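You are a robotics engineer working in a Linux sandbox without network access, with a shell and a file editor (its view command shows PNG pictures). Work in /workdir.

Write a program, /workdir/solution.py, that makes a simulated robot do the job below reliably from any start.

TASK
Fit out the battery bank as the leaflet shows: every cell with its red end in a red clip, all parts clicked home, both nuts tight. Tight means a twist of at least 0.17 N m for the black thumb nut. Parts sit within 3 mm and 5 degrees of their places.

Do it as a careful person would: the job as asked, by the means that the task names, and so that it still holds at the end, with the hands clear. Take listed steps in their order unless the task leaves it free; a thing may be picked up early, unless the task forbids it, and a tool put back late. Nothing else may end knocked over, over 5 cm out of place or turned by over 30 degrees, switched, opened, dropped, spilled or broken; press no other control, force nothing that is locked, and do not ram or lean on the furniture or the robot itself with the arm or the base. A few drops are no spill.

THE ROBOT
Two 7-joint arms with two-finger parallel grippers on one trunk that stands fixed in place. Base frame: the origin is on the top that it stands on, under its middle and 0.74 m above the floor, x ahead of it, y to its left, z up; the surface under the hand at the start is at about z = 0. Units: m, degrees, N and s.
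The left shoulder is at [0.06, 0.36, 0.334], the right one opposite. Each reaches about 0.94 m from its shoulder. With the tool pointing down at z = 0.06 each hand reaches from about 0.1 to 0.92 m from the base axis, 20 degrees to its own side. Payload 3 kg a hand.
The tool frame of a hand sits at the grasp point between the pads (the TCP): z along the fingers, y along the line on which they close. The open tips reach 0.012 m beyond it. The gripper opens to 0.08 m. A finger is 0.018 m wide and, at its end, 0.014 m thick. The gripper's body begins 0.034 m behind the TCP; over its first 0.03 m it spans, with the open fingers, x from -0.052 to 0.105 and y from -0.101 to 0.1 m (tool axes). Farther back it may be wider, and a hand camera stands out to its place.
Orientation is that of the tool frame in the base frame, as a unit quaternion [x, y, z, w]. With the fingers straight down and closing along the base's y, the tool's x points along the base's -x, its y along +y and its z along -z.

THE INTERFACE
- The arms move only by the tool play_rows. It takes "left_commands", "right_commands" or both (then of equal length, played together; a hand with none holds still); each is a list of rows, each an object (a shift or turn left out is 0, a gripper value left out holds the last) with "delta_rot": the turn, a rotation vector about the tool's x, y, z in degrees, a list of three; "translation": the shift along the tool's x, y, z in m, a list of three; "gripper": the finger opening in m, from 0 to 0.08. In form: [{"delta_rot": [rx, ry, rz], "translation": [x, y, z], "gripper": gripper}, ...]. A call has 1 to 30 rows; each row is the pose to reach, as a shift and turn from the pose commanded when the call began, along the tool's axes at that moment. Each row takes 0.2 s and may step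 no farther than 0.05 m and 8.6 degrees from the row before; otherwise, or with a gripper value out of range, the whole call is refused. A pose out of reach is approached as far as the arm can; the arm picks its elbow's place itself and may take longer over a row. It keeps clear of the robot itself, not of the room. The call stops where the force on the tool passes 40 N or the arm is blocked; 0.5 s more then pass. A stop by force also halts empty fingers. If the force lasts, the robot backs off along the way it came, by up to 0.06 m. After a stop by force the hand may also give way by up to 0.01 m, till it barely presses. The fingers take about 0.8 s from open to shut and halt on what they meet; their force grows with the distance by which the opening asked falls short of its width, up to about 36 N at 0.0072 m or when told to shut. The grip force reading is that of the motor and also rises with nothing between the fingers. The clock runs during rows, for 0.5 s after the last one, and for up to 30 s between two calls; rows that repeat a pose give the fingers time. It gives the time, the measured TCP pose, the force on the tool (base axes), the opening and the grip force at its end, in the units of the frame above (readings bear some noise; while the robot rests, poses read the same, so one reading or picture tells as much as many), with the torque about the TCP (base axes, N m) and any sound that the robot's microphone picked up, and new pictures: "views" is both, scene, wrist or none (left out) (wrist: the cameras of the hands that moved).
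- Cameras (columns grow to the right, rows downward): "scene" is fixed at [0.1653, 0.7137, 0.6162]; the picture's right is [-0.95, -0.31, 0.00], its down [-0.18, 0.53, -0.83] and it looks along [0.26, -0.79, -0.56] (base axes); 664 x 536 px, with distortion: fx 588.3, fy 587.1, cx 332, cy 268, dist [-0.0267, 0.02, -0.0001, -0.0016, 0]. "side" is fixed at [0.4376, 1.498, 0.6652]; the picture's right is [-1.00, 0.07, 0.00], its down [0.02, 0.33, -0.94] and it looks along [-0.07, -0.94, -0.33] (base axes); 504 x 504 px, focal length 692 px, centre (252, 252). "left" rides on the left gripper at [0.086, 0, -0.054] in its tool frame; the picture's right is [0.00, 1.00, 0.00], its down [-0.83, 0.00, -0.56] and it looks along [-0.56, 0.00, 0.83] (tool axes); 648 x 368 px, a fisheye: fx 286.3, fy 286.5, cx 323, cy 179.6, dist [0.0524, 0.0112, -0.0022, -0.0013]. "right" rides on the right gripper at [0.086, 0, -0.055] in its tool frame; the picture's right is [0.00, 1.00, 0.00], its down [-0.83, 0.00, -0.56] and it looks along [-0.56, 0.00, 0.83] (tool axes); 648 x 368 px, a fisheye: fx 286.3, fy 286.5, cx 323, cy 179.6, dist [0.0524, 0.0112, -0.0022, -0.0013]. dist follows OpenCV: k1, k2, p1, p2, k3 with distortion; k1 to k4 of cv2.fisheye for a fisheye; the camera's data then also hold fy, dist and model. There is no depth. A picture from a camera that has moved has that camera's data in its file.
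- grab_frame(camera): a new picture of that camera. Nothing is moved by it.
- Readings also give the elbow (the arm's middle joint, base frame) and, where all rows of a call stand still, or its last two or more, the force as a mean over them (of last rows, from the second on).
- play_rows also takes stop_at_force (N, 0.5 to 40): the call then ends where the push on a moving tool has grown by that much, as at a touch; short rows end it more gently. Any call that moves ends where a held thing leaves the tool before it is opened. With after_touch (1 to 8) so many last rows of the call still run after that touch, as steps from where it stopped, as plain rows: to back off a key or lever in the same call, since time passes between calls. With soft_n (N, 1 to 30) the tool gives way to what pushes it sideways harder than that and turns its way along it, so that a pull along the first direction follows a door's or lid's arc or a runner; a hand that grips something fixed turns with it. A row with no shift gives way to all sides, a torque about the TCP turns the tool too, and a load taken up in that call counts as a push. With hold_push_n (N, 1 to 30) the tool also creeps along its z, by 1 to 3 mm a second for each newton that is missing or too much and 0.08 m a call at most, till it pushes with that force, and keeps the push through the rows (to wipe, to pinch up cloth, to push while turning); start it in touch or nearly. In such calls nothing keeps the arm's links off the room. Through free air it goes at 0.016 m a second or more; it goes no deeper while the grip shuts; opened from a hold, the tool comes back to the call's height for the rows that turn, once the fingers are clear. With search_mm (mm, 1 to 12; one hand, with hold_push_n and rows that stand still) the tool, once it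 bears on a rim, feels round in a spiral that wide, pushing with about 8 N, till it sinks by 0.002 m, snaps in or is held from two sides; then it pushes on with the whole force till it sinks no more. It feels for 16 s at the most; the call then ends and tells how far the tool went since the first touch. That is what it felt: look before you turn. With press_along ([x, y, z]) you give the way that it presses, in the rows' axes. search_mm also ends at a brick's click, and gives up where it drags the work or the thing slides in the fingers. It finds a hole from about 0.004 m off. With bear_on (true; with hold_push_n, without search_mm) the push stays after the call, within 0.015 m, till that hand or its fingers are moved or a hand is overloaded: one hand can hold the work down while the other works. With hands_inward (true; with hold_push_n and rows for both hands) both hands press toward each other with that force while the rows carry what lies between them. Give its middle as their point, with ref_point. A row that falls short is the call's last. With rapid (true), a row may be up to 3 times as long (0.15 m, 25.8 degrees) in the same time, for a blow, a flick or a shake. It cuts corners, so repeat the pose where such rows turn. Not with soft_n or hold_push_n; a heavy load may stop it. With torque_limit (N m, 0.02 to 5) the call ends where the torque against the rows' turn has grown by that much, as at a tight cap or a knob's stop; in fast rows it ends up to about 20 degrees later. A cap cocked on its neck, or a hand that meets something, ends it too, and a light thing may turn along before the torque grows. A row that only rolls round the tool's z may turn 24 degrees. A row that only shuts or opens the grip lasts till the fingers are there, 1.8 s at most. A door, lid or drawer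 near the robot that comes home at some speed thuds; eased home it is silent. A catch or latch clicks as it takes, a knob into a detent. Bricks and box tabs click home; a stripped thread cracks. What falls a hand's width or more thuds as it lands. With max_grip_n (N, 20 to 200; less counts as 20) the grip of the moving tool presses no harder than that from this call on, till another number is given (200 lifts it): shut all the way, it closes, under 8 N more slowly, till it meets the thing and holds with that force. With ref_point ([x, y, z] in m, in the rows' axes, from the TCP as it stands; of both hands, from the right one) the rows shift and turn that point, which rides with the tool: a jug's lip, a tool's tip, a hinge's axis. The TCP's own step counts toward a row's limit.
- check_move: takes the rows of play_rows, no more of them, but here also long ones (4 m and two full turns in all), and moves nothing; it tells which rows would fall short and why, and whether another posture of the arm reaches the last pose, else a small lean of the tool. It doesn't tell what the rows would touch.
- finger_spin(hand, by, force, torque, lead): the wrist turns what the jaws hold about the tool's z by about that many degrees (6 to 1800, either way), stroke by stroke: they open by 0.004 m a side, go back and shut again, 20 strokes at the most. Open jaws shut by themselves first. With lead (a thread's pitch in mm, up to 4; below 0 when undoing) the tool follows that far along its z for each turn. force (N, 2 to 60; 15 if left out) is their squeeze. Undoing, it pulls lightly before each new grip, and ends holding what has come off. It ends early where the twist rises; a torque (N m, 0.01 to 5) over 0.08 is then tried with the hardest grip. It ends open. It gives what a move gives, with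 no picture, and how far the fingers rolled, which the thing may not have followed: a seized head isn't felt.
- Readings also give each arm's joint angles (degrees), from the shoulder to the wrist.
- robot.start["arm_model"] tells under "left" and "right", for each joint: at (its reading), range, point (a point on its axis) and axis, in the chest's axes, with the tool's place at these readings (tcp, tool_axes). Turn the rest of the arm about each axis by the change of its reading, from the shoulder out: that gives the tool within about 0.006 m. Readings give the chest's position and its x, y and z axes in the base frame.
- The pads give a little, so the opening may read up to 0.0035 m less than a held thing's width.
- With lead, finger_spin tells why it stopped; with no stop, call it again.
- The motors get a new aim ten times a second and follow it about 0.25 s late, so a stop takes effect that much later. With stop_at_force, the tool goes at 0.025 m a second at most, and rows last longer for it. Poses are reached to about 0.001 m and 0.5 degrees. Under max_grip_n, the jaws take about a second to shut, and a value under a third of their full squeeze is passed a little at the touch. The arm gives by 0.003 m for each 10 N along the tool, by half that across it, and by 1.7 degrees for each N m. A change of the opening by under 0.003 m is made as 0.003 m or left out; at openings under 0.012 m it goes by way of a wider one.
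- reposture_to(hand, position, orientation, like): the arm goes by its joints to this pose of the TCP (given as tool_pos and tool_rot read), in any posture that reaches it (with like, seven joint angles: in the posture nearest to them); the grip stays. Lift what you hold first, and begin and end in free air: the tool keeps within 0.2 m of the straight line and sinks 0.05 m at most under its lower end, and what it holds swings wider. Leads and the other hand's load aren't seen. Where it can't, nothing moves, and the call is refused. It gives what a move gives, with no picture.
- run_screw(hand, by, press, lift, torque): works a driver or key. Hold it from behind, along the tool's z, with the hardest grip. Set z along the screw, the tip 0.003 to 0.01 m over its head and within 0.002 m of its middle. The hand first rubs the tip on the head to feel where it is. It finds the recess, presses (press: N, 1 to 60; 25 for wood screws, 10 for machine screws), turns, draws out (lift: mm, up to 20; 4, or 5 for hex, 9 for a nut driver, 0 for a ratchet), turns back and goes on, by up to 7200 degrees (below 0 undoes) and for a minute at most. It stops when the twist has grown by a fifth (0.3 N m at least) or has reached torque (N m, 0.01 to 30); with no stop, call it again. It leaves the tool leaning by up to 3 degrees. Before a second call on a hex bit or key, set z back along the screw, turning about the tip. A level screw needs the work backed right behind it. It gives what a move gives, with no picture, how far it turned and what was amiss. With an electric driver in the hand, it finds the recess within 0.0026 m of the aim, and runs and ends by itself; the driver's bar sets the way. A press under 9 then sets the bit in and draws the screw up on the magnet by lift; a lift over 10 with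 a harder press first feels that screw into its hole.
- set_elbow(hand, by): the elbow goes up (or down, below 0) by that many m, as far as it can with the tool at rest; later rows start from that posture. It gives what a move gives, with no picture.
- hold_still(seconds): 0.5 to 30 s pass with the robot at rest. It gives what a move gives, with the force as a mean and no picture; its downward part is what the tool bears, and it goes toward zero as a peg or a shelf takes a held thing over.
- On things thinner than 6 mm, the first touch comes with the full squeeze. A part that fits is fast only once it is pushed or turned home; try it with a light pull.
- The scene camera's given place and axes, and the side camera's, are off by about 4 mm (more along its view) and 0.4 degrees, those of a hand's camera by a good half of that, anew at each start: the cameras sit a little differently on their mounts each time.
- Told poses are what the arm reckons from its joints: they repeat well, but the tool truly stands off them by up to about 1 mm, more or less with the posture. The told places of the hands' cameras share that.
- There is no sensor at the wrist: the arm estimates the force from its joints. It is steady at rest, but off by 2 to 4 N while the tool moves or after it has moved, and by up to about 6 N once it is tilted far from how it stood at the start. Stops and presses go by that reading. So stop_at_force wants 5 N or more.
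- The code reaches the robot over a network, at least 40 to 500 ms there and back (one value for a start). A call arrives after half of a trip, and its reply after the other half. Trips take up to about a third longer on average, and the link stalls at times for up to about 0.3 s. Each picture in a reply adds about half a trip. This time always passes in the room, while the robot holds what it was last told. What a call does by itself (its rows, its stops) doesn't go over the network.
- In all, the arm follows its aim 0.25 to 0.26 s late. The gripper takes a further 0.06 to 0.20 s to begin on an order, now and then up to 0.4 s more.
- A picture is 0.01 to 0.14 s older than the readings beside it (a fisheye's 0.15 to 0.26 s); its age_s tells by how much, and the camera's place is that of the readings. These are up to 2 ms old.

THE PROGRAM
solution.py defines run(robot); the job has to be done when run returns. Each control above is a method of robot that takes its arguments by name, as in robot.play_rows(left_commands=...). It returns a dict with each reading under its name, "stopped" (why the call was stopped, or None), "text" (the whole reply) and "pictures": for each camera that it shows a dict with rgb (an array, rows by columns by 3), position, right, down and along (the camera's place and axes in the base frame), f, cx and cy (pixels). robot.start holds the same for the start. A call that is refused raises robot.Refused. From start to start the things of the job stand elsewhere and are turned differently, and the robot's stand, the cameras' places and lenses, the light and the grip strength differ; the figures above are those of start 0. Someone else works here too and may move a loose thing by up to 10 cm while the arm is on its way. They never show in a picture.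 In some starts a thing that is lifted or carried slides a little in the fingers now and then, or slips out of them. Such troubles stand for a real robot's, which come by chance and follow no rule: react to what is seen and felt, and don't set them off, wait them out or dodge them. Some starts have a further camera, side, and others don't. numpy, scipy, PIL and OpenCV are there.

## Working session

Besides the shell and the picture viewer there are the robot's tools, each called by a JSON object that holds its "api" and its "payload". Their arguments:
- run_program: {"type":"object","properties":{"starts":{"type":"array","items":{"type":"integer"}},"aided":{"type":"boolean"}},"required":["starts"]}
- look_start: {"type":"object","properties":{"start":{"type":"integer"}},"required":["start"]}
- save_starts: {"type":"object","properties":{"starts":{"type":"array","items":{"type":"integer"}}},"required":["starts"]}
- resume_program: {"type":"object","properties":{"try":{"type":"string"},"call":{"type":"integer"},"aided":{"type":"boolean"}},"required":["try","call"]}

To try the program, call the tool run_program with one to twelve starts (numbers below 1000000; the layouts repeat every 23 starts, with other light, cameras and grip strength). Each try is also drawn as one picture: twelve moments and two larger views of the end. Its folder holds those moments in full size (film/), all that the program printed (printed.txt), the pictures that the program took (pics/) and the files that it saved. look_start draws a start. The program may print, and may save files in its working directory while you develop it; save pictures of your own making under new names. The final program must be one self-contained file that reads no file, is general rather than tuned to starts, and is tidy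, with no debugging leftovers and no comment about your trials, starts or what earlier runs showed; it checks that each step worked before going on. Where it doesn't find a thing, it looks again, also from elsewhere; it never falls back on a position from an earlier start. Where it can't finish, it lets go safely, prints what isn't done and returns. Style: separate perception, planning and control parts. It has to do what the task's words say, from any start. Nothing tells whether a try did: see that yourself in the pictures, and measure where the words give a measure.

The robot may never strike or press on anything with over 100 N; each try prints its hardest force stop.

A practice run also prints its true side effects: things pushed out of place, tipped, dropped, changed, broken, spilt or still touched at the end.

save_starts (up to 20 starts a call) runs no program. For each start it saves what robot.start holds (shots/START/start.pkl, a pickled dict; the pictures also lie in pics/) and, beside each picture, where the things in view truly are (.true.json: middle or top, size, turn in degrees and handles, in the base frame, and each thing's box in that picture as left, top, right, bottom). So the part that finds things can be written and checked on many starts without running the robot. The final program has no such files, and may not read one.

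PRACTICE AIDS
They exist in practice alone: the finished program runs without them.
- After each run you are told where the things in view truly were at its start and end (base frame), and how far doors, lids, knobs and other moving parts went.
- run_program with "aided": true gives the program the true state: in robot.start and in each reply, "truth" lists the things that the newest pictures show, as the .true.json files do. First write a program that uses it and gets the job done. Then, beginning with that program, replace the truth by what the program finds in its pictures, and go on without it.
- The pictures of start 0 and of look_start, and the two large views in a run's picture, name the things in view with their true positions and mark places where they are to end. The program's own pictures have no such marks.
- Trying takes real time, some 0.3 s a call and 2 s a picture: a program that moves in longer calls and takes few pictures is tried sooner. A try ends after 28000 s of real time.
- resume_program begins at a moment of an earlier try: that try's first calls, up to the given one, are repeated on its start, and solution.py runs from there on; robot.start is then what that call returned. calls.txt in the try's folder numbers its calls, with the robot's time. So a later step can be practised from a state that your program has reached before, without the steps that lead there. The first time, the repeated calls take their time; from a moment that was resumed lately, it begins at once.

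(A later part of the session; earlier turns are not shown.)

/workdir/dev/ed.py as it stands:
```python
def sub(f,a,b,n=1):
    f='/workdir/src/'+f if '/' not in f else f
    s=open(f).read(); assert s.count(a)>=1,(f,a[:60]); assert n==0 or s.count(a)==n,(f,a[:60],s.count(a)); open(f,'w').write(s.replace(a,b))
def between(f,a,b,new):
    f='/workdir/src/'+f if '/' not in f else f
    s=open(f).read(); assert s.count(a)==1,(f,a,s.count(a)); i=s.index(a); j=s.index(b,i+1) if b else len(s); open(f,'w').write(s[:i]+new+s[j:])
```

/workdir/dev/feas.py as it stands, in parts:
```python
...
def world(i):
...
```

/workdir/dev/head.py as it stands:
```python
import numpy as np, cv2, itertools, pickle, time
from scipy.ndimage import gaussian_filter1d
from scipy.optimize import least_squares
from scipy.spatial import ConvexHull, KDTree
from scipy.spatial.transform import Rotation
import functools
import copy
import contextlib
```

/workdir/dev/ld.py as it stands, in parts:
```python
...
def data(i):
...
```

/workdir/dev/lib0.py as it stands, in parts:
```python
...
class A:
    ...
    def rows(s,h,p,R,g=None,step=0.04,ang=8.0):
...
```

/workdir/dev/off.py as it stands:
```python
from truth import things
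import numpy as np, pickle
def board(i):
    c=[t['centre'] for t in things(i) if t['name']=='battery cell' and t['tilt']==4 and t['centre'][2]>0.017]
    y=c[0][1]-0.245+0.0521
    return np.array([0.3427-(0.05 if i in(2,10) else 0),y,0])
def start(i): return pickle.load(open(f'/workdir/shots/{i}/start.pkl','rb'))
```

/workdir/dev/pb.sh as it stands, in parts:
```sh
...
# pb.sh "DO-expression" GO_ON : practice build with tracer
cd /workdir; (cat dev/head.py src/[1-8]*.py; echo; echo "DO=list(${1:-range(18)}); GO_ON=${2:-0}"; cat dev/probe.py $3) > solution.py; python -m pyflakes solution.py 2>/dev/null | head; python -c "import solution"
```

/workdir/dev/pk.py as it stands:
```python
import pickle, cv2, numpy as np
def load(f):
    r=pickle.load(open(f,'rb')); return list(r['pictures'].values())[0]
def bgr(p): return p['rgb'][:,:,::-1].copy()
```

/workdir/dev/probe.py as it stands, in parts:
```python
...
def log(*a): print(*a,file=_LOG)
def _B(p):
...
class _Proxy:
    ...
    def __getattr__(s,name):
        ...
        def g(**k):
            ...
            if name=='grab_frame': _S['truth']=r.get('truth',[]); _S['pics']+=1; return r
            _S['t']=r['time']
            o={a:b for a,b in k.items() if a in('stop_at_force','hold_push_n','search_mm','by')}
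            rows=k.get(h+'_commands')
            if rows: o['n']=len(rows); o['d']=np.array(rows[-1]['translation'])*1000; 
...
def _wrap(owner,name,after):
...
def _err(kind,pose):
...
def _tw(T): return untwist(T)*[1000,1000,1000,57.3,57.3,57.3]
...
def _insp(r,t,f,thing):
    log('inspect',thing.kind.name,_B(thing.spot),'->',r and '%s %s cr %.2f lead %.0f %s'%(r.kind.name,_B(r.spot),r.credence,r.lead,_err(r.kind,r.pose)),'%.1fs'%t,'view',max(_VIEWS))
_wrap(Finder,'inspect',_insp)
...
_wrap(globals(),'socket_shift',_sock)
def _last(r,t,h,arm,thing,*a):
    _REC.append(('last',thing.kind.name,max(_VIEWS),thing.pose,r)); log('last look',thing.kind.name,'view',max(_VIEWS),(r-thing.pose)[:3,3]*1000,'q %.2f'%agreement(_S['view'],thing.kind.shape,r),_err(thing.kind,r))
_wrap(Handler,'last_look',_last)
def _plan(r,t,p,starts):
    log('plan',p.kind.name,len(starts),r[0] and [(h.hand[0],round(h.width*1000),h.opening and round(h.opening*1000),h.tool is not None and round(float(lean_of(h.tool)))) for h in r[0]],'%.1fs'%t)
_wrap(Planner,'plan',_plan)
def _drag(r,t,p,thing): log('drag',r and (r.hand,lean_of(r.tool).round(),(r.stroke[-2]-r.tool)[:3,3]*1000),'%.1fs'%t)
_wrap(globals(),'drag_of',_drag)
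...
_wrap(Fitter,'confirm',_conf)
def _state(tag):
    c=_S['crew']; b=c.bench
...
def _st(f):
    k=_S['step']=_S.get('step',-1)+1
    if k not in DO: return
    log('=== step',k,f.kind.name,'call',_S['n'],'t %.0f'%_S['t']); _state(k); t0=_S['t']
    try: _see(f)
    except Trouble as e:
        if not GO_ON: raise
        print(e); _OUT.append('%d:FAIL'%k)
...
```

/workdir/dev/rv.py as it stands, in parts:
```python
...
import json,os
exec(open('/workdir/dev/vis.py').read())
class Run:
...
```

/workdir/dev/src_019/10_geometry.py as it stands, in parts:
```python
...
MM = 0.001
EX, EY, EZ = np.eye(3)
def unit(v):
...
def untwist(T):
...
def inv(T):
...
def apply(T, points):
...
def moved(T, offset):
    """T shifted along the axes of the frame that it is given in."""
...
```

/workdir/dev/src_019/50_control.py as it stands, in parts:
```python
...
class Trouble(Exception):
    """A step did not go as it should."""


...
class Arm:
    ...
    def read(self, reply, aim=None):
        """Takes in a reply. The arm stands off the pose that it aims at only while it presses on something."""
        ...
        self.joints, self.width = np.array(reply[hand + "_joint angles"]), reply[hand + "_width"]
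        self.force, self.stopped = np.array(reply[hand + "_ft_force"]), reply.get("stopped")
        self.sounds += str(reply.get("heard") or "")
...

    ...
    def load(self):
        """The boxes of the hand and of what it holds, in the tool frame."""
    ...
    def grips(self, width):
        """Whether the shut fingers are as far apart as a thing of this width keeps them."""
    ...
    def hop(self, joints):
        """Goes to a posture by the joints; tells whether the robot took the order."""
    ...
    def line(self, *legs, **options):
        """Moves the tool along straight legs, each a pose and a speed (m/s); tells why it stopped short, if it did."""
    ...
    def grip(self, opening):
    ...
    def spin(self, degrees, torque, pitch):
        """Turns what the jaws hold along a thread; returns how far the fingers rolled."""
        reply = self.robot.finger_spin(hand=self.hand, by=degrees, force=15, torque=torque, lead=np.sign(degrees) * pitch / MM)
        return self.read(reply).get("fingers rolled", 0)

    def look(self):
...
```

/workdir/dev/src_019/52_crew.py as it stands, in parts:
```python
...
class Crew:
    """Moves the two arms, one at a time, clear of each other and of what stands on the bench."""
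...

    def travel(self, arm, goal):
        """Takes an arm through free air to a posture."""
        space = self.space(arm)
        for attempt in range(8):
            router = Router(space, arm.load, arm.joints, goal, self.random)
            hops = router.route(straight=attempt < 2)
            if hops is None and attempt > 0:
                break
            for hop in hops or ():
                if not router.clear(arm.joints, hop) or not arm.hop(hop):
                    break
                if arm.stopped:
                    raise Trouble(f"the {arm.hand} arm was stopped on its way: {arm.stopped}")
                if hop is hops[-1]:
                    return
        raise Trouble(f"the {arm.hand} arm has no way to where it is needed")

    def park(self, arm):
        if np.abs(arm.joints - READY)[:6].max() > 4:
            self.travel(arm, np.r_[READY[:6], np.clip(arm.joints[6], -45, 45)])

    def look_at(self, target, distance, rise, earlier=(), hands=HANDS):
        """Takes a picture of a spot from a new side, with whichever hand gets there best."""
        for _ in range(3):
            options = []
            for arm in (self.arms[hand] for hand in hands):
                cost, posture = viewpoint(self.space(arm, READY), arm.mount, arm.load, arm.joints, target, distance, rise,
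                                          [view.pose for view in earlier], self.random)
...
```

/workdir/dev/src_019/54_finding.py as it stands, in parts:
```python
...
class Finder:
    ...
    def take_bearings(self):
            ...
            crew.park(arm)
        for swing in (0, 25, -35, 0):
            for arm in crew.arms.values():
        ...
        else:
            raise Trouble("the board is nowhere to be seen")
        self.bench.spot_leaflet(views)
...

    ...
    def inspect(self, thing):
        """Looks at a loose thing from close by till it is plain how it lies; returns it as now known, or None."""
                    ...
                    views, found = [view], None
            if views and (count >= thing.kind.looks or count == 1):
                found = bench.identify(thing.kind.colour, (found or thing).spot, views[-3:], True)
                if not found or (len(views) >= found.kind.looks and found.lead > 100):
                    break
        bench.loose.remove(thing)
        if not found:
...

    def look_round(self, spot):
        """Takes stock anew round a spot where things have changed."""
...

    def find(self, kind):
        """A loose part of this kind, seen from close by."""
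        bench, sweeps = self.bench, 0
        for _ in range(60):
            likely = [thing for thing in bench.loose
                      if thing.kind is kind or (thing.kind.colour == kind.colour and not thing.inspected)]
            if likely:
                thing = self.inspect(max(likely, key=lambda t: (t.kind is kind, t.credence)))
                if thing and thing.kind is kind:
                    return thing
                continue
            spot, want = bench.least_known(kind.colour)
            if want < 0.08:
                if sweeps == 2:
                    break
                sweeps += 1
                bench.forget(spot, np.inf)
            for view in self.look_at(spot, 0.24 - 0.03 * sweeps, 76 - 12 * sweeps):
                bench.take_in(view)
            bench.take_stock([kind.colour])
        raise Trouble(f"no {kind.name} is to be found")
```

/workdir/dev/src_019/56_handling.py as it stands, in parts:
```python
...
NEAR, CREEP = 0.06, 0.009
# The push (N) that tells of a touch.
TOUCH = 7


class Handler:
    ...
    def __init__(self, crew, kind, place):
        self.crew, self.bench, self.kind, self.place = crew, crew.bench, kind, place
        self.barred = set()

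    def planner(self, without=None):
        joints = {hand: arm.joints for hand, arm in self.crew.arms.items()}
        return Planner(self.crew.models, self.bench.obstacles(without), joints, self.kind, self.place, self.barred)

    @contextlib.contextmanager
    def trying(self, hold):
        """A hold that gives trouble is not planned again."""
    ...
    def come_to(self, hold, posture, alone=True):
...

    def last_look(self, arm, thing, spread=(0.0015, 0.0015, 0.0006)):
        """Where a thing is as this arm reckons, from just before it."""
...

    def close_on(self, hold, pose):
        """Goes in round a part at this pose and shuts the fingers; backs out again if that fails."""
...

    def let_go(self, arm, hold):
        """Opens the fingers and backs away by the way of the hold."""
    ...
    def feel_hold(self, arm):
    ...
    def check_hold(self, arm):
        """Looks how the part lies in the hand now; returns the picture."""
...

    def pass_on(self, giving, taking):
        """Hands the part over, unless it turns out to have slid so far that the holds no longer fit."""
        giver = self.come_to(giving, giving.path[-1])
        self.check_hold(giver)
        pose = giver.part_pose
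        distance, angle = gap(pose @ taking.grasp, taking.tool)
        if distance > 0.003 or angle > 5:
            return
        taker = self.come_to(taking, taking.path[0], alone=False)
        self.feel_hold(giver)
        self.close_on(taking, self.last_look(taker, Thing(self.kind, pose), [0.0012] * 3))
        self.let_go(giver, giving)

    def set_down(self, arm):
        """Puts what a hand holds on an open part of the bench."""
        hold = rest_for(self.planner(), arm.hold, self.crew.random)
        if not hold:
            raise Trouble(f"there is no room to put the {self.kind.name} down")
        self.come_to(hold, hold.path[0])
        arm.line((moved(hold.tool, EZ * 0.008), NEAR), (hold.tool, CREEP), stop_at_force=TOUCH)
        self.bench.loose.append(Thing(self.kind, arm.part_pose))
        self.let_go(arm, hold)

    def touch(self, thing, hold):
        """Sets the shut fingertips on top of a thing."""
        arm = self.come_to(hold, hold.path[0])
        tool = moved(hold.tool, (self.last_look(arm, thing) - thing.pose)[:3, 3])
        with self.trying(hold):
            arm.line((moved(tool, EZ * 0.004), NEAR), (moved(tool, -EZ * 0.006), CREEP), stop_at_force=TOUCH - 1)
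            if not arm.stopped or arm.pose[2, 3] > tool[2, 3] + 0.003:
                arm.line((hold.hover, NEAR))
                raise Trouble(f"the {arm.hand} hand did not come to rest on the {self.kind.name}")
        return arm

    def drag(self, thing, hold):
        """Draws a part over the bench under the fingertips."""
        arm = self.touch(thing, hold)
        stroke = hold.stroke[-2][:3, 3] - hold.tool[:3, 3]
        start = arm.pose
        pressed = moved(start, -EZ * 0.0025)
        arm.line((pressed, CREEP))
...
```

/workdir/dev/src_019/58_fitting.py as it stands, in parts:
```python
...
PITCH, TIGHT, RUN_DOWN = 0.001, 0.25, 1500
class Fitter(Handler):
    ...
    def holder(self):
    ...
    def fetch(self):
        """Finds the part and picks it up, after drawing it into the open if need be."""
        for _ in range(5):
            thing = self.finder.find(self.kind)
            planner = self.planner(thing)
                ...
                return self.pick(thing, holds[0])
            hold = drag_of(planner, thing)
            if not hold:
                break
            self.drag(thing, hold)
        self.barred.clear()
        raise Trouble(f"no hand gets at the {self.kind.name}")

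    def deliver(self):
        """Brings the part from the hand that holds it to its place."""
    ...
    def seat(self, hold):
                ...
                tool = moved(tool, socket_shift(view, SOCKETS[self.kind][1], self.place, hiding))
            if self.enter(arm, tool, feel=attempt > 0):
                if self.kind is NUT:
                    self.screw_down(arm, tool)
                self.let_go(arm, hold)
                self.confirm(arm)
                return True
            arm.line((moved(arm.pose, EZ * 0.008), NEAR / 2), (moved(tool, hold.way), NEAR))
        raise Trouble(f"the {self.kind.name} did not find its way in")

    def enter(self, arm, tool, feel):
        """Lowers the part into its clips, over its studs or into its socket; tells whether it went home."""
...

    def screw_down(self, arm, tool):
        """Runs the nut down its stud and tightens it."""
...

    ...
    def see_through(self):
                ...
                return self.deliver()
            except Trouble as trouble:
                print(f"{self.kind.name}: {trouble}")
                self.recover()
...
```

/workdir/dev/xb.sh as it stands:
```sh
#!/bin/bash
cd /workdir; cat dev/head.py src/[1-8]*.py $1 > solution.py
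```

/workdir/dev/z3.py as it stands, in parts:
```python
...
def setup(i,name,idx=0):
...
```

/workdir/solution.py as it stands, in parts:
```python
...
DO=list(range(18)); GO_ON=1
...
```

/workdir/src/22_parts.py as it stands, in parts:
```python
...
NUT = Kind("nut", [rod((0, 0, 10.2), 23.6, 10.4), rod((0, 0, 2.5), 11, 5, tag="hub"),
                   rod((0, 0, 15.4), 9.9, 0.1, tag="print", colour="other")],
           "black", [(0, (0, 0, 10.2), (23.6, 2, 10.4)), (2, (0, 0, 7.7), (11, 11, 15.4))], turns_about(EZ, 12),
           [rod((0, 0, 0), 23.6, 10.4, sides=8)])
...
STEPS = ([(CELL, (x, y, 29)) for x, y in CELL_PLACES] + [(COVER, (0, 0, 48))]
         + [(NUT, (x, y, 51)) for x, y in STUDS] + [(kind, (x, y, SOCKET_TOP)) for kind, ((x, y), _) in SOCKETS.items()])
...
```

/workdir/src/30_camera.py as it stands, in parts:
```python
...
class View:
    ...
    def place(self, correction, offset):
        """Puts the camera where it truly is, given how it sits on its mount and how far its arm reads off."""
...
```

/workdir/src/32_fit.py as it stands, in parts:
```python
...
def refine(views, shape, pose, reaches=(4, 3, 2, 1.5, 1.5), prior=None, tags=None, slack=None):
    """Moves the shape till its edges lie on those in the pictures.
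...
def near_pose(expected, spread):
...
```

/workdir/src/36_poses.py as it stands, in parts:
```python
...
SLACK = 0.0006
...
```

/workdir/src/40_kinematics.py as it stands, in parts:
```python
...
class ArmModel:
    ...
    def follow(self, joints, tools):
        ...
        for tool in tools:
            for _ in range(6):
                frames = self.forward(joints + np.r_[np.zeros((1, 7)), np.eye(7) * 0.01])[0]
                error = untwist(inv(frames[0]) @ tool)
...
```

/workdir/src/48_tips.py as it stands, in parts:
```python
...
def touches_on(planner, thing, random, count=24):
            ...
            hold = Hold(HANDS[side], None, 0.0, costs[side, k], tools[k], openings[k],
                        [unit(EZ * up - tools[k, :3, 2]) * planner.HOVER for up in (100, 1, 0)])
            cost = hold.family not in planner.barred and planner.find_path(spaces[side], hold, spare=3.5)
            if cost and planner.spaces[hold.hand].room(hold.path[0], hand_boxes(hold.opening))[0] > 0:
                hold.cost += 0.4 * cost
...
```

```bash
cd /workdir && cat > /tmp/e3.py <<'EOF'
import sys; sys.path.insert(0,'/workdir/dev')
from ed import *
# ---- arm
sub('50_control.py','''    """A step did not go as it should."""
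''','''    """A step did not go as it should, and may be tried again."""


class Impasse(Exception):
    """A step cannot be done."""
''')
sub('50_control.py','''self.force, self.stopped = np.array(reply[hand + "_ft_force"]), reply.get("stopped")''','''self.force, self.stopped = np.array(reply[hand + "_ft_force"]), reply.get("stopped") or ""''')
sub('50_control.py','''        reply = self.robot.finger_spin(hand=self.hand, by=degrees, force=15, torque=torque, lead=np.sign(degrees) * pitch / MM)''',
'''        reply = self.robot.finger_spin(hand=self.hand, by=float(degrees), force=15, torque=torque,
                                       lead=float(np.sign(degrees) * pitch / MM))''')
# ---- crew
between('52_crew.py','    def travel(self','    def park(self','''    def travel(self, arm, goal):
        """Takes an arm through free air to a posture, with as much room as there is."""
        space = self.space(arm)
        for attempt, room in enumerate((0.018, 0.018, 0.011, 0.011, 0.006, 0.006)):
            router = Router(space, arm.load, arm.joints, goal, room, self.random)
            hops = router.route(straight=attempt != 1)
            if hops and self.hop_along(arm, router, hops):
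                return
        raise Trouble(f"the {arm.hand} arm has no way to where it is needed")

    @staticmethod
    def hop_along(arm, router, hops):
        """Tells whether the arm got through all hops. One that the robot refuses is halved, or if short, made by rows."""
        for _ in range(len(hops) + 12):
            if not hops or not router.clear(arm.joints, hops[0]):
                break
            if not arm.hop(hops[0]):
                if effort(arm.joints, hops[0]) > 0.4:
                    hops.insert(0, (arm.joints + hops[0]) / 2)
                    continue
                arm.line((arm.model.tool(hops[0]), 0.08))
            if arm.stopped:
                raise Trouble(f"the {arm.hand} arm was stopped on its way")
            hops.pop(0)
        return not hops

''')
# ---- finder
sub('54_finding.py','''raise Trouble("the board is nowhere to be seen")''','''raise Impasse("the board is nowhere to be seen")''')
sub('54_finding.py','''            if views and (count >= thing.kind.looks or count == 1):
                found = bench.identify(thing.kind.colour, (found or thing).spot, views[-3:], True)
                if not found or (len(views) >= found.kind.looks and found.lead > 100):
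                    break
''','''            if views and count != 2:
                found = bench.identify(thing.kind.colour, (found or thing).spot, views[-3:], True)
                if not found or (found.lead > 100 and (len(views) >= 3 or (found.flat and not found.kind.pinned))):
                    break
''')
between('54_finding.py','    def find(self','XXXX' and '        raise Trouble(f"no {kind.name} is to be found")','''    def find(self, kind):
        """A loose part of this kind, seen from close by; of several, the one nearest to the board."""
        bench, sweeps = self.bench, 0
        for _ in range(40):
            likely = [thing for thing in bench.loose
                      if thing.kind is kind or (thing.kind.colour == kind.colour and not thing.inspected)]
            if likely:
                thing = self.inspect(max(likely, key=lambda t: (t.kind is kind, min(t.credence, 0.5),
                                                                -np.linalg.norm(t.spot - bench.board[:3, 3]))))
                if thing and thing.kind is kind:
                    return thing
                continue
            spot, want = bench.least_known(kind.colour)
            if want < 0.08:
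                if sweeps == 2:
                    break
                sweeps += 1
                bench.forget(spot, np.inf)
            for view in self.look_at(spot, 0.24 - 0.03 * sweeps, 76 - 12 * sweeps):
                bench.take_in(view)
            bench.take_stock([kind.colour])
''')
sub('54_finding.py','raise Trouble(f"no {kind.name} is to be found")','raise Impasse(f"no {kind.name} is to be found")')
# ---- handling
sub('56_handling.py','''        self.barred = set()

    def planner(self, without=None):
        joints = {hand: arm.joints for hand, arm in self.crew.arms.items()}
        return Planner(self.crew.models, self.bench.obstacles(without), joints, self.kind, self.place, self.barred)
''','''        self.barred, self.doubted = set(), []

    def planner(self, *without):
        joints = {hand: arm.joints for hand, arm in self.crew.arms.items()}
        return Planner(self.crew.models, self.bench.obstacles(*without), joints, self.kind, self.place, self.barred)
''')
between('56_handling.py','    def last_look(self','    def close_on','''    def last_look(self, arm, thing):
        """Where a thing is as this arm reckons, from just before it; one found again where it was missed is trusted."""
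        view = self.crew.look(arm)
        if all(np.linalg.norm(thing.spot - spot) > 0.003 for spot in self.doubted) and not shows(view, thing):
            self.doubted.append(thing.spot)
            raise Trouble(f"the {thing.kind.name} is no longer where it was")
        return fit_shifted(view, thing.kind.shape, thing.pose, np.array([0.0015, 0.0015, 0.0006]))[0]

''')
between('56_handling.py','    def pass_on(self',None,'''    def pass_on(self, giving, taking):
        """Hands the part over, unless it turns out to have slid so far that the holds no longer fit."""
        giver = self.come_to(giving, giving.path[-1])
        self.check_hold(giver)
        taking = self.planner().taking_anew(giver.hold, taking, giver.part_pose)
        if not taking:
            return
        taker = self.come_to(taking, taking.path[0], alone=False)
        self.feel_hold(giver)
        pose, _ = fit_shifted(self.crew.look(taker), self.kind.shape, giver.part_pose, np.full(3, 0.0012))
        try:
            self.close_on(taking, pose)
        except Trouble:
            self.barred.add(bearing_of(inv(giver.hold.grasp) @ taking.grasp))
            raise
        self.let_go(giver, giving)

    def set_down(self, arm):
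        """Lowers what a hand holds till it touches an open part of the bench, and leaves it there."""
        hold = rest_for(self.planner(), arm.hold, self.crew.random)
        if not hold:
            raise Trouble(f"there is no room to put the {self.kind.name} down")
        self.come_to(hold, hold.path[0])
        arm.line((hold.tool, 2 * CREEP), stop_at_force=TOUCH)
        self.bench.forget(arm.pose[:3, 3], 0.08)
        self.bench.loose.append(Thing(self.kind, arm.part_pose))
        self.let_go(arm, hold)

    def touch(self, thing, hold):
        """Sets a fingertip on top of a thing."""
        arm = self.come_to(hold, hold.path[0])
        tool = moved(hold.tool, (self.last_look(arm, thing) - thing.pose)[:3, 3])
        with self.trying(hold):
            arm.line((moved(tool, hold.way * 0.5), NEAR), (moved(tool, EZ * 0.005), NEAR / 2), stop_at_force=TOUCH)
            if not arm.stopped:
                arm.line((moved(tool, -EZ * 0.006), CREEP), stop_at_force=TOUCH - 1)
            if "force" not in arm.stopped or np.linalg.norm((arm.pose - tool)[:3, 3]) > 0.006:
                arm.line((moved(tool, hold.way), NEAR))
                raise Trouble(f"the {arm.hand} hand did not come to rest on the {thing.kind.name}")
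        return arm

    def drag(self, thing, hold, stroke):
        """Draws a part over the bench under a fingertip, in pieces that each start gently."""
        arm = self.touch(thing, hold)
        start, along, length = arm.pose, unit(stroke), np.linalg.norm(stroke)
        pressed, went = moved(start, -EZ * 0.002), 0.0
        for _ in range(6):
            ramp = [(min(went + way, length), speed) for way, speed in ((0.002, 0.004), (0.008, 0.008), (0.08, 0.02))]
            arm.line((moved(pressed, along * went), CREEP), *[(moved(pressed, along * way), speed) for way, speed in ramp],
                     stop_at_force=25)
            went = (arm.pose - start)[:3, 3] @ along
            if went > length - 0.004 or (arm.stopped and "force" not in arm.stopped):
                break
        arm.line((moved(start, along * went + EZ * 0.006), NEAR / 2), (moved(start, along * went + hold.way), NEAR))
        self.bench.forget(thing.spot + along * went / 2, abs(went) / 2 + thing.kind.radius + 0.015)
        thing.pose = moved(thing.pose, along * went)
''')
# ---- fitting
sub('58_fitting.py','''        for _ in range(5):
            thing = self.finder''','''        for _ in range(6):
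            thing = self.finder''')
sub('58_fitting.py','''            hold = drag_of(planner, thing)
            if not hold:
                break
            self.drag(thing, hold)
''','''            drag = drag_of(planner, thing, self.crew.random)
            if not drag:
                break
            self.drag(thing, *drag)
''')
sub('58_fitting.py','''            if self.enter(arm, tool, feel=attempt > 0):
                if self.kind is NUT:
                    self.screw_down(arm, tool)
                self.let_go(arm, hold)
                self.confirm(arm)
                return True
            arm.line((moved(arm.pose, EZ * 0.008), NEAR / 2), (moved(tool, hold.way), NEAR))
''','''            if self.enter(arm, tool, feel=attempt > 0) and (self.kind is not NUT or self.screw_down(arm)):
                self.let_go(arm, hold)
                self.confirm(arm)
                return True
            arm.line((moved(arm.pose, EZ * 0.008), NEAR / 2), (moved(tool, hold.way), NEAR))
''')
between('58_fitting.py','    def screw_down(self',None,'''    def screw_down(self, arm):
        """Runs the nut down its stud; tells whether it is tight. One that binds or never seats is taken off again."""
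        turned = 0
        for _ in range(4):
            turned += arm.spin(1000, TIGHT, PITCH)
            if "torque asked for" in arm.stopped:
                if turned > RUN_DOWN:
                    return True
                break
        for _ in range(2):
            if arm.width > arm.hold.width + 0.004:
                arm.spin(-min(turned + 360, 1500), 2 * TIGHT, PITCH)
        arm.grip(0.0)
        return False

    def confirm(self, arm):
        """Checks by eye that the part is in its place."""
        views, spot = [self.crew.look(arm)], apply(self.place, self.kind.middle)
        for _ in range(2):
            if not shows_in_place(views[-1], self.kind, self.place):
                views += self.finder.look_at(spot, 0.13, 55, views)
        if not shows_in_place(views[-1], self.kind, self.place):
            thing = self.bench.identify(self.kind.colour, spot, views, True)
            if not (thing and thing.kind is self.kind and is_in_place(self.kind, thing.pose, self.place)):
                self.finder.look_round(spot)
                raise Trouble(f"the {self.kind.name} is not seen in its place")
        self.bench.add_seated(Thing(self.kind, self.place))

    def recover(self):
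        """After trouble: lifts the hands off the work, and looks for what has fallen out of them."""
        for arm in self.crew.arms.values():
            if arm.pose[2, 3] < 0.055:
                arm.line((moved(arm.pose, EZ * 0.03), NEAR / 2), stop_at_force=15)
        arm = self.holder()
        if arm:
            arm.grip(0.0)
            if arm.width < EMPTY:
                arm.part = arm.hold = None
                self.bench.forget(arm.pose[:3, 3], np.inf)
                self.finder.look_round(arm.pose[:3, 3] * [1, 1, 0])

    def see_through(self):
        """Tries till the part is in its place; a part that is held amiss, or gave trouble twice, is picked up anew."""
        mishaps = 0
        for _ in range(10):
            try:
                arm = self.holder()
                if arm and (mishaps > 1 or not arm.grips(arm.hold.width)):
                    self.set_down(arm)
                if not self.holder():
                    mishaps = 0
                    self.fetch()
                return self.deliver()
            except Trouble as trouble:
                print(f"Trying again: {trouble}.")
                mishaps += 1
                self.recover()
        if self.holder():
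            with contextlib.suppress(Trouble):
                self.set_down(self.holder())
        raise Impasse(f"the {self.kind.name} could not be put in its place")
''')
sub('56_handling.py','''# The push (N) that tells of a touch.
TOUCH = 7
''','''# The push (N) that tells of a touch, and the opening below which shut fingers hold nothing.
TOUCH, EMPTY = 7, 0.0006
''')
sub('60_job.py','''    except Trouble as trouble:
        print(f"Stopped: {trouble}. Not done: " + ", ".join(kind.name for kind, _ in STEPS[done:]))''','''        print("All parts are in their places and both nuts are tight.")
    except (Trouble, Impasse) as reason:
        print(f"Stopped: {reason}. Not done: " + ", ".join(kind.name for kind, _ in STEPS[done:]) + ".")''')
# ---- tips: ways
sub('48_tips.py','for up in (100, 1, 0)])','for up in (0, 1, 100)])')
sub('48_tips.py','''if cost and planner.spaces[hold.hand].room(hold.path[0], hand_boxes(hold.opening))[0] > 0:''','''if (cost and planner.spaces[hold.hand].room(hold.path[0], hand_boxes(hold.opening))[0] > 0
                    and spaces[side].model.spare(hold.path).min() > 2.5):''')
# ---- probe
P='/workdir/dev/probe.py'
sub(P,"""            _S['t']=r['time']
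""","""            _S['t']=r['time']
            if _S['t']>CAP: raise SystemError('time cap')
""")
between(P,'def _last(','def _plan(','''def _shifted(r,t,view,shape,pose,spread):
    kind=next((k for k,_ in STEPS if k.shape is shape),None)
    if kind: _REC.append(('last',kind.name,view.call,pose,r[0])); log('last look',kind.name,'view',view.call,(r[0]-pose)[:3,3]*1000,'q %.2f'%r[1],_err(kind,r[0]))
_wrap(globals(),'fit_shifted',_shifted)
''')
between(P,'def _drag(','def _state(','''def _drag(r,t,p,thing,*a): log('drag',r and (r[0].hand,lean_of(r[0].tool).round(),r[0].opening,r[0].path[-1].round(),r[1]*1000),'%.1fs'%t)
_wrap(globals(),'drag_of',_drag)
def _anew(r,t,*a):
    if not r: log('taking anew: none')
_wrap(Planner,'taking_anew',_anew)
_SEEN={}
def _inpl(r,t,view,kind,place):
    if view.call in _SEEN: return
    _SEEN[view.call]=r; pose,(seen,)=refine([view],kind.shape,place,(4,3,2,1.5),near_pose(place,[0.002]*3+[0.05]*3),slack=SLACK)
    _REC.append(('seen',kind.name,view.call,place,pose)); log('confirm',kind.name,'view',view.call,r,_tw(inv(place)@pose),'q %.2f'%agreement(view,kind.shape,seen),_err(kind,place))
_wrap(globals(),'shows_in_place',_inpl)
''')
sub(P,"except Trouble as e:\n        if not GO_ON","except (Trouble,Impasse) as e:\n        if not GO_ON")
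sub(P,"r and '%s %s cr %.2f lead %.0f %s'%(r.kind.name,_B(r.spot),r.credence,r.lead,","r and '%s %s cr %.2f lead %.0f flat %d %s'%(r.kind.name,_B(r.spot),r.credence,r.lead,r.flat,")
sub(P,"""    if k not in DO: return
""","""    if k not in DO: return
    if k>min(DO) and k-1 not in DO or k==min(DO): f.bench.loose.sort(key=lambda t:t.kind.name)
""".replace("    if k>min(DO) and k-1 not in DO or k==min(DO): f.bench.loose.sort(key=lambda t:t.kind.name)\n",""))
sub('/workdir/dev/pb.sh','GO_ON=${2:-0}"','GO_ON=${2:-0}; CAP=${CAP:-2400}"')
EOF
python /tmp/e3.py && dev/pb.sh "range(18)" 1
```

```text
(no output)
```

```bash
cd /workdir/dev && export OMP_NUM_THREADS=1 OPENBLAS_NUM_THREADS=1 && cat > z6.py <<'EOF'
from z3 import *
from z3 import _M
def loose(self):
    s=copy.copy(self); s.hand_guard=HAND_GUARD-0.016; return s
Space.tight=loose
out=[]
for a in sys.argv[2:]:
    i,n=a.split(':'); bench,l,P=setup(int(i),n)
    T=[h for h in touches_on(P,l,np.random.default_rng(0),60) if h.hand=='right']
    rows=[(P.spaces['right'].room(h.path[-1],hand_boxes(h.opening))[0]*250,h) for h in T]
    rows.sort(key=lambda r:-r[0]); print(a,len(T),np.round([r[0] for r in rows]).astype(int))
    seen=[]
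    for g,h in rows:
        if all(np.abs(h.path[-1]-q).max()>25 or abs(g-g2)>4 for q,g2 in seen) and len(seen)<10:
            seen.append((h.path[-1],g)); out.append((a,round(g,1),h.opening,h.path[0].round(2).tolist(),h.path[-1].round(2).tolist()))
pickle.dump(out,open(sys.argv[1],'wb'))
EOF
(python z6.py /tmp/c1.pkl 3:green 4:yellow > /tmp/a.txt 2>&1 & python z6.py /tmp/c2.pkl 12:orange 16:orange 21:yellow > /tmp/b.txt 2>&1; wait); cat /tmp/a.txt /tmp/b.txt; python -c "
import pickle
C=pickle.load(open('/tmp/c1.pkl','rb'))+pickle.load(open('/tmp/c2.pkl','rb')); print(len(C))"
```

```text
3:green 60 [  1   0   0   0  -1  -1  -1  -1  -2  -2  -3  -3  -3  -3  -5  -5  -6  -7  -7  -7  -7  -8  -8  -8  -9 -10 -10 -10 -11 -11 -11 -11 -11 -11 -12 -12 -12 -12 -12 -12 -12 -13 -13 -13 -13 -13 -13 -13 -14
 -14 -14 -14 -14 -15 -15 -15 -15 -15 -15 -15]
4:yellow 0 []
12:orange 29 [ -4  -4  -4  -7  -8  -9  -9 -10 -10 -10 -12 -12 -12 -12 -13 -13 -13 -13 -14 -14 -14 -14 -14 -14 -15 -15 -15 -15 -15]
16:orange 60 [  2   2   2   1   1   1   1   1   1   1   1   0   0   0   0  -1  -1  -1  -2  -3  -3  -3  -3  -3  -3  -4  -4  -4  -4  -5  -5  -5  -5  -5  -7  -7  -8  -8  -8  -8  -8  -9  -9 -10 -10 -10 -10 -10 -10
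 -11 -11 -12 -13 -13 -13 -13 -13 -14 -15 -15]
21:yellow 60 [  2   2   1   1   1   1   1   0   0  -1  -2  -2  -2  -3  -3  -3  -3  -4  -4  -5  -5  -6  -6  -6  -7  -7  -7  -7  -8  -9  -9 -10 -10 -10 -10 -10 -11 -11 -12 -12 -12 -13 -13 -13 -13 -13 -13 -13 -14
 -14 -14 -14 -14 -14 -14 -14 -14 -15 -15 -15]
38
```

```bash
cd /workdir && python - <<'EOF'
import pickle
C=pickle.load(open('/tmp/c1.pkl','rb'))+pickle.load(open('/tmp/c2.pkl','rb'))
open('dev/e5.py','w').write('CAND=%r\n'%[(a,float(g),float(o),h,t) for a,g,o,h,t in C]+'''
import pickle
np.set_printoptions(precision=1,suppress=True,linewidth=200)
def run(robot):
    crew=Crew(robot); L,R=crew.arms['left'],crew.arms['right']; out=[]
    crew.park(L); crew.park(R); R.grip(0.08)
    hop=R.hop; ref=[]
    def h(q):
        ok=hop(q)
        if not ok: ref.append(np.round(q).astype(int).tolist())
        return ok
    R.hop=h
    todo=list(CAND)
    while todo:
        c=min(todo,key=lambda c:effort(R.joints,np.array(c[3]))); todo.remove(c); a,g,o,hov,t=c; hov=np.array(hov); t=np.array(t); ref.clear()
        if abs(R.width-o)>0.002: continue
        try: crew.travel(R,hov)
        except Trouble as e: print(a,g,'TROUBLE',e,len(ref),hov.round(),R.stopped[:80]); continue
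        q0=R.joints.copy(); tool=R.model.tool(t); up=R.pose
        R.line((tool,0.04)); d=untwist(inv(tool)@R.pose); st=R.stopped
        print(a,g,'ref',len(ref),'hov',np.abs(q0-hov).max().round(),'short',(R.pose-tool)[:3,3]*1000,'rot %.1f'%np.degrees(np.linalg.norm(d[3:])),t.round().astype(int),'dq %.0f'%np.abs(R.joints-t).max(),st[:60])
        out.append((c,R.joints.copy(),R.pose,st,list(ref)))
        R.line((up,0.08))
    pickle.dump(out,open('data2.pkl','wb'))
''')
EOF
dev/xb.sh dev/e5.py && python -c "import solution"; cd dev; export OMP_NUM_THREADS=1 OPENBLAS_NUM_THREADS=1; nohup python feas.py 0 1 2 5 6 7 8 9 10 11 13 14 15 17 18 19 20 > /tmp/feas.txt 2>&1 &
```

```text
(no output)
```

{"api": "run_program", "payload": {"starts": [0]}}

```text
start 0: the program ran to its end; ended at 64 s after 43 calls; force stops 31, the hardest at 111 N; side effects: none; picture: runs/020_start0/film.png
truly, at the start (base frame, m): cell cover middle [0.493, 0.03, 0.011], turned -90.0 degrees; yellow fuse middle [0.311, -0.406, 0.005], turned -95.0 degrees; green fuse middle [0.563, -0.164, 0.005], turned 48.0 degrees; orange fuse middle [0.531, -0.245, 0.005], turned -10.0 degrees; blue fuse middle [0.492, -0.172, 0.005], turned 50.0 degrees; black relay middle [0.438, -0.107, 0.014], turned 52.0 degrees; purple relay middle [0.142, 0.051, 0.014], turned -137.0 degrees; volt meter middle [0.286, -0.182, 0.014], turned 178.0 degrees; charging module middle [0.162, -0.257, 0.015], turned -14.0 degrees; isolator link middle [0.601, -0.261, 0.008], turned -162.0 degrees; battery cell middle [0.262, 0.245, 0.018], turned -90.0 degrees; battery cell middle [0.3, 0.245, 0.018], turned 90.0 degrees; battery cell middle [0.34, 0.245, 0.018], turned -90.0 degrees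; battery cell middle [0.378, 0.245, 0.018], turned -90.0 degrees; battery cell middle [0.416, 0.245, 0.018], turned 90.0 degrees; battery cell middle [0.54, 0.168, 0.011], turned -4.0 degrees
truly, at the end (base frame, m): cell cover middle [0.493, 0.03, 0.011], turned -90.0 degrees; yellow fuse middle [0.236, -0.381, 0.005], turned -96.0 degrees; green fuse middle [0.563, -0.164, 0.005], turned 48.0 degrees; orange fuse middle [0.531, -0.245, 0.005], turned -10.0 degrees; blue fuse middle [0.492, -0.172, 0.005], turned 50.0 degrees; black relay middle [0.438, -0.107, 0.014], turned 52.0 degrees; purple relay middle [0.142, 0.051, 0.014], turned -137.0 degrees; volt meter middle [0.286, -0.182, 0.014], turned 178.0 degrees; charging module middle [0.162, -0.257, 0.015], turned -14.0 degrees; isolator link middle [0.601, -0.261, 0.008], turned -162.0 degrees; battery cell middle [0.262, 0.245, 0.018], turned -90.0 degrees; battery cell middle [0.3, 0.245, 0.018], turned 90.0 degrees; battery cell middle [0.34, 0.245, 0.018], turned -90.0 degrees; battery cell middle [0.378, 0.245, 0.018], turned -90.0 degrees; battery cell middle [0.416, 0.245, 0.018], turned 90.0 degrees; battery cell middle [0.54, 0.168, 0.011], turned -4.0 degrees
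 right arm was stopped on its way 0 [ 65.  62. -67. 169.  52.  63. -51.] stopped (right hand): the force on the tool passed its limit at 40 N (the readin
21:yellow 2.3 TROUBLE the right arm was stopped on its way 0 [ 66.  53. -75. 170.  55.  61. -58.] stopped (right hand): the force on the tool passed its limit at 40 N (the readin
21:yellow -2.5 TROUBLE the right arm was stopped on its way 0 [ 79.  55. -73. 171.  56.  57. -66.] stopped (right hand): the force on the tool passed its limit at 40 N (the readin
16:orange 0.7 TROUBLE the right arm was stopped on its way 0 [ 89.  57. -71. 170.  51.  60. -51.] stopped (right hand): the force on the tool passed its limit at 40 N (the readin
16:orange -4.8 TROUBLE the right arm was stopped on its way 0 [ 93.  66. -70. 169.  59.  67. -56.] stopped (right hand): the force on the tool passed its limit at 44 N (the readin
3:green -5.7 TROUBLE the right arm was stopped on its way 0 [ 94.  70. -69. 169.  61.  71. -56.] stopped (right hand): the force on the tool passed its limit at 40 N (the readin
3:green -10.5 TROUBLE the right arm was stopped on its way 0 [ 92.  72. -69. 169.  64.  74. -61.] stopped (right hand): the force on the tool passed its limit at 60 N (the readin
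3:green -4.7 TROUBLE the right arm was stopped on its way 0 [ 33.  14. -88. 171.  53.  59. -21.] stopped (right hand): the force on the tool passed its limit at 40 N (the readin
21:yellow -3.9 TROUBLE the right arm was stopped on its way 0 [  59.   72.  -78.  168.   63.   89. -205.] stopped (right hand): the force on the tool passed its limit at 71 N (the readin
16:orange -8.2 TROUBLE the right arm was stopped on its way 0 [ 67.  51. -89. 171.  59.  90. 105.] stopped (right hand): the arm was blocked; the commanded pose is now the measure
3:green -5.1 TROUBLE the right arm was stopped on its way 0 [-91. -87. 111. 169.  74.  90. -67.] stopped (right hand): the arm was blocked; the commanded pose is now the measure
16:orange -3.3 TROUBLE the right arm was stopped on its way 0 [-106.  -70.  104.  168.   60.   86. -204.] stopped (right hand): the arm was blocked (hand on something outside); the comma
16:orange -4.5 TROUBLE the right arm was stopped on its way 0 [-89. -89. 112. 169.  76.  93. -72.] stopped (right hand): the arm was blocked (hand on something outside); the comma
12:orange -13.6 TROUBLE the right arm was stopped on its way 0 [-99. -95. 118. 169.  74.  94. -63.] stopped (right hand): the arm was blocked; the commanded pose is now the measure
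```

View /workdir/runs/020_start0/film.png

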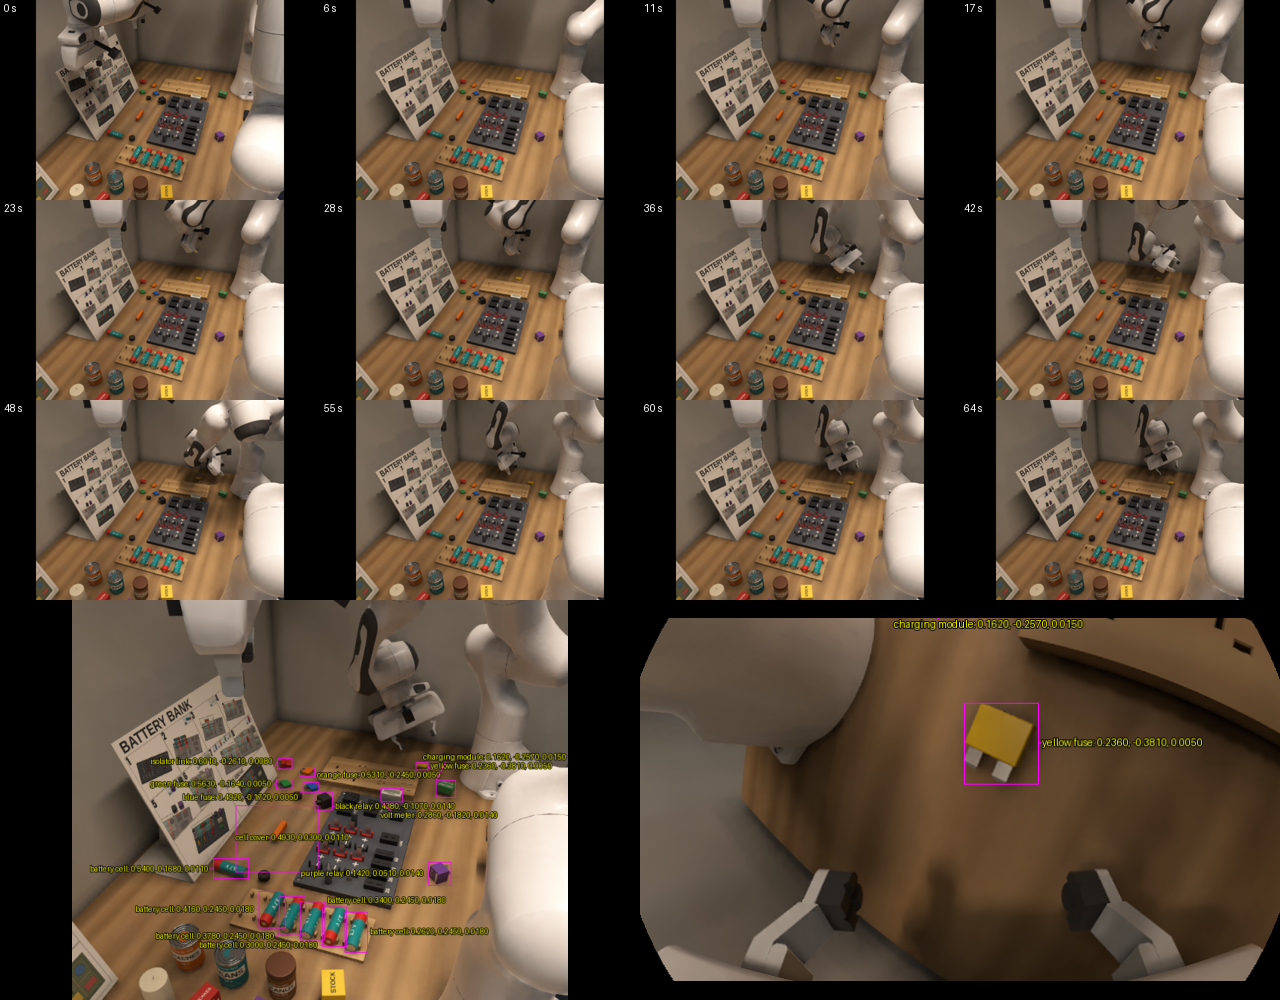

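```bash
cd /workdir; head -9 runs/020_start0/printed.txt | cut -c1-200; cd dev; python - <<'EOF'
from ld import *
for i in range(23):
    B=pickle.load(open(f'cal/{i}.pkl','rb'))[0]; T=data(i)['truth']
    print(i,(B[:2,3]*1000).round().astype(int),'nearest part %d'%min(np.linalg.norm(np.array(t['centre'][:2])-[0.06,-0.36])*1000 for t in T),end=' | ')
EOF
```

```text
21:yellow -3.3 TROUBLE the right arm was stopped on its way 0 [-32.   2.   3. 169. -33.  53.  19.] stopped (right hand): the force on the tool passed its limit at 111 N (the readi
16:orange -8.2 TROUBLE the right arm was stopped on its way 0 [-26.   3.   6. 169. -38.  50.   2.] stopped (right hand): the force on the tool passed its limit at 40 N (the readin
16:orange 2.2 TROUBLE the right arm was stopped on its way 0 [-33.   5.   4. 167. -24.  51.   0.] stopped (right hand): the force on the tool passed its limit at 111 N (the readi
16:orange -2.7 TROUBLE the right arm was stopped on its way 0 [-38.   5.   3. 168. -23.  51.   0.] stopped (right hand): the force on the tool passed its limit at 40 N (the readin
16:orange -7.0 TROUBLE the right arm was stopped on its way 0 [-41.   9.   5. 162. -19.  59.  15.] stopped (right hand): the force on the tool passed its limit at 94 N (the readin
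3:green 0.0 TROUBLE the right arm was stopped on its way 0 [-42.   5.   4. 168. -23.  51.   0.] stopped (right hand): the force on the tool passed its limit at 40 N (the readin
12:orange -13.7 TROUBLE the right arm was stopped on its way 0 [-43.  12.   4. 164. -34.  62.  21.] stopped (right hand): the force on the tool passed its limit at 40 N (the readin
21:yellow 0.8 TROUBLE the right arm was stopped on its way 0 [-44.   5.   5. 167. -26.  51.  -0.] stopped (right hand): the force on the tool passed its limit at 40 N (the readin
12:orange -9.4 TROUBLE the right arm was stopped on its way 0 [-49.  10.  10. 165. -36.  62.  26.] stopped (right hand): the force on the tool passed its limit at 40 N (the readin
0 [342  53] nearest part 144 | 1 [343 -48] nearest part 150 | 2 [ 293 -297] nearest part 159 | 3 [ 343 -348] nearest part 118 | 4 [ 342 -247] nearest part 132 | 5 [343  53] nearest part 202 | 6 [343  51] nearest part 227 | 7 [ 343 -248] nearest part 131 | 8 [ 343 -348] nearest part 162 | 9 [ 344 -449] nearest part 135 | 10 [ 292 -399] nearest part 139 | 11 [343  52] nearest part 158 | 12 [343 -48] nearest part 117 | 13 [343 -47] nearest part 160 | 14 [ 343 -447] nearest part 227 | 15 [343  51] nearest part 145 | 16 [343 -48] nearest part 124 | 17 [ 343 -448] nearest part 149 | 18 [343  53] nearest part 133 | 19 [342 -48] nearest part 140 | 20 [344  52] nearest part 179 | 21 [ 343 -348] nearest part 128 | 22 [343 -49] nearest part 120 | 
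```

```bash
cd /workdir/dev && export OMP_NUM_THREADS=1 OPENBLAS_NUM_THREADS=1 && grep -n "def make_bench" -A8 ld.py; cat /tmp/feas.txt
python - <<'EOF'
import sys; sys.path.insert(0,'/workdir/dev')
from ed import *
sub('54_finding.py','for swing in (0, 25, -35, 0):','for swing in (0, 25, -12, 12):')
sub('/workdir/dev/z6.py',"bench,l,P=setup(int(i),n)\n","_,l,P=setup(int(i),n); bench=world(14); P=Planner(_M,bench.obstacles(),P.joints,P.kind,P.place)\n")
EOF
(python z6.py /tmp/c1.pkl 3:green 21:yellow > /tmp/a.txt 2>&1 & python z6.py /tmp/c2.pkl 12:orange 16:orange  > /tmp/b.txt 2>&1; wait); cut -c1-100 /tmp/a.txt /tmp/b.txt
```

```text
44:def make_bench(i,B):
45-    bench=Bench(B,POLE+foot_boxes(_M['left'])+foot_boxes(_M['right'])); bench.leaflet=pickle.load(open(f'/workdir/dev/cal/l{i}.pkl','rb')); return bench
0 chm:lrl30/0 yef:lrl15/0 grf:lrl15/0 isl:rlr7/0[8]
1 isl:<147 r36:108>[7]
2 cec:<468 r0:28 XXX(p612 @[188 185])>[16] nun:<531 XXX(p316 @[ 211 -356])>[13] pur:rlr14/0 chm:rlr15/29 yef:<305 r30:212> grf:<348 r0:92>[7] orf:<160 r9o:132>[16]
5 nun:lrl15/0 pur:rl0/15[5] grf:<305 l4o:67>[7] blf:<368 r0:11>[7]
6 
3:green 60 [  1   0   0   0  -1  -1  -2  -2  -2  -2  -3  -3  -5  -5  -6  -6  -6  -7  -7  -7  -7  -7 
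 -13 -13 -13 -14 -14 -15 -15 -15 -15 -15 -15]
21:yellow 60 [  2   1   1   1   1   1   1   1   1   0  -1  -2  -2  -2  -2  -3  -3  -4  -4  -5  -5  -
 -13 -13 -13 -14 -14 -14 -14 -15 -15 -15 -15]
12:orange 60 [  2   2   2   1   1   1   1   0   0  -1  -1  -2  -2  -2  -2  -3  -3  -4  -4  -5  -6  -
 -14 -14 -14 -14 -15 -15 -15 -15 -15 -15 -15]
16:orange 60 [  1   0   0   0  -1  -2  -2  -2  -2  -3  -3  -3  -4  -5  -5  -5  -5  -5  -6  -6  -7  -
 -14 -14 -14 -14 -14 -14 -15 -15 -15 -15 -15]
```

```bash
cd /workdir/dev && python - <<'EOF'
from feas import *
C=pickle.load(open('/tmp/c1.pkl','rb'))+pickle.load(open('/tmp/c2.pkl','rb'))
b=world(14); s=open('e5.py').read().split('\n',1)[1]
s=s.replace("    crew.park(L); crew.park(R);","    crew.bench=Bench(np.array(%r),crew.feet); crew.bench.leaflet=np.array(%r)\n    crew.park(L); crew.park(R);"%(b.board.round(5).tolist(),b.leaflet.round(5).tolist()))
s=s.replace("R.stopped[:80]); continue","R.stopped[:80]); assert not R.stopped; continue").replace("R.line((tool,0.04))","R.line((tool,0.04),stop_at_force=10)")
open('e5.py','w').write('CAND=%r\n'%[(a,float(g),float(o),h,t) for a,g,o,h,t in C]+s); print(len(C))
EOF
cd ..; dev/xb.sh dev/e5.py && python -c "import solution"
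```

```text
40
```

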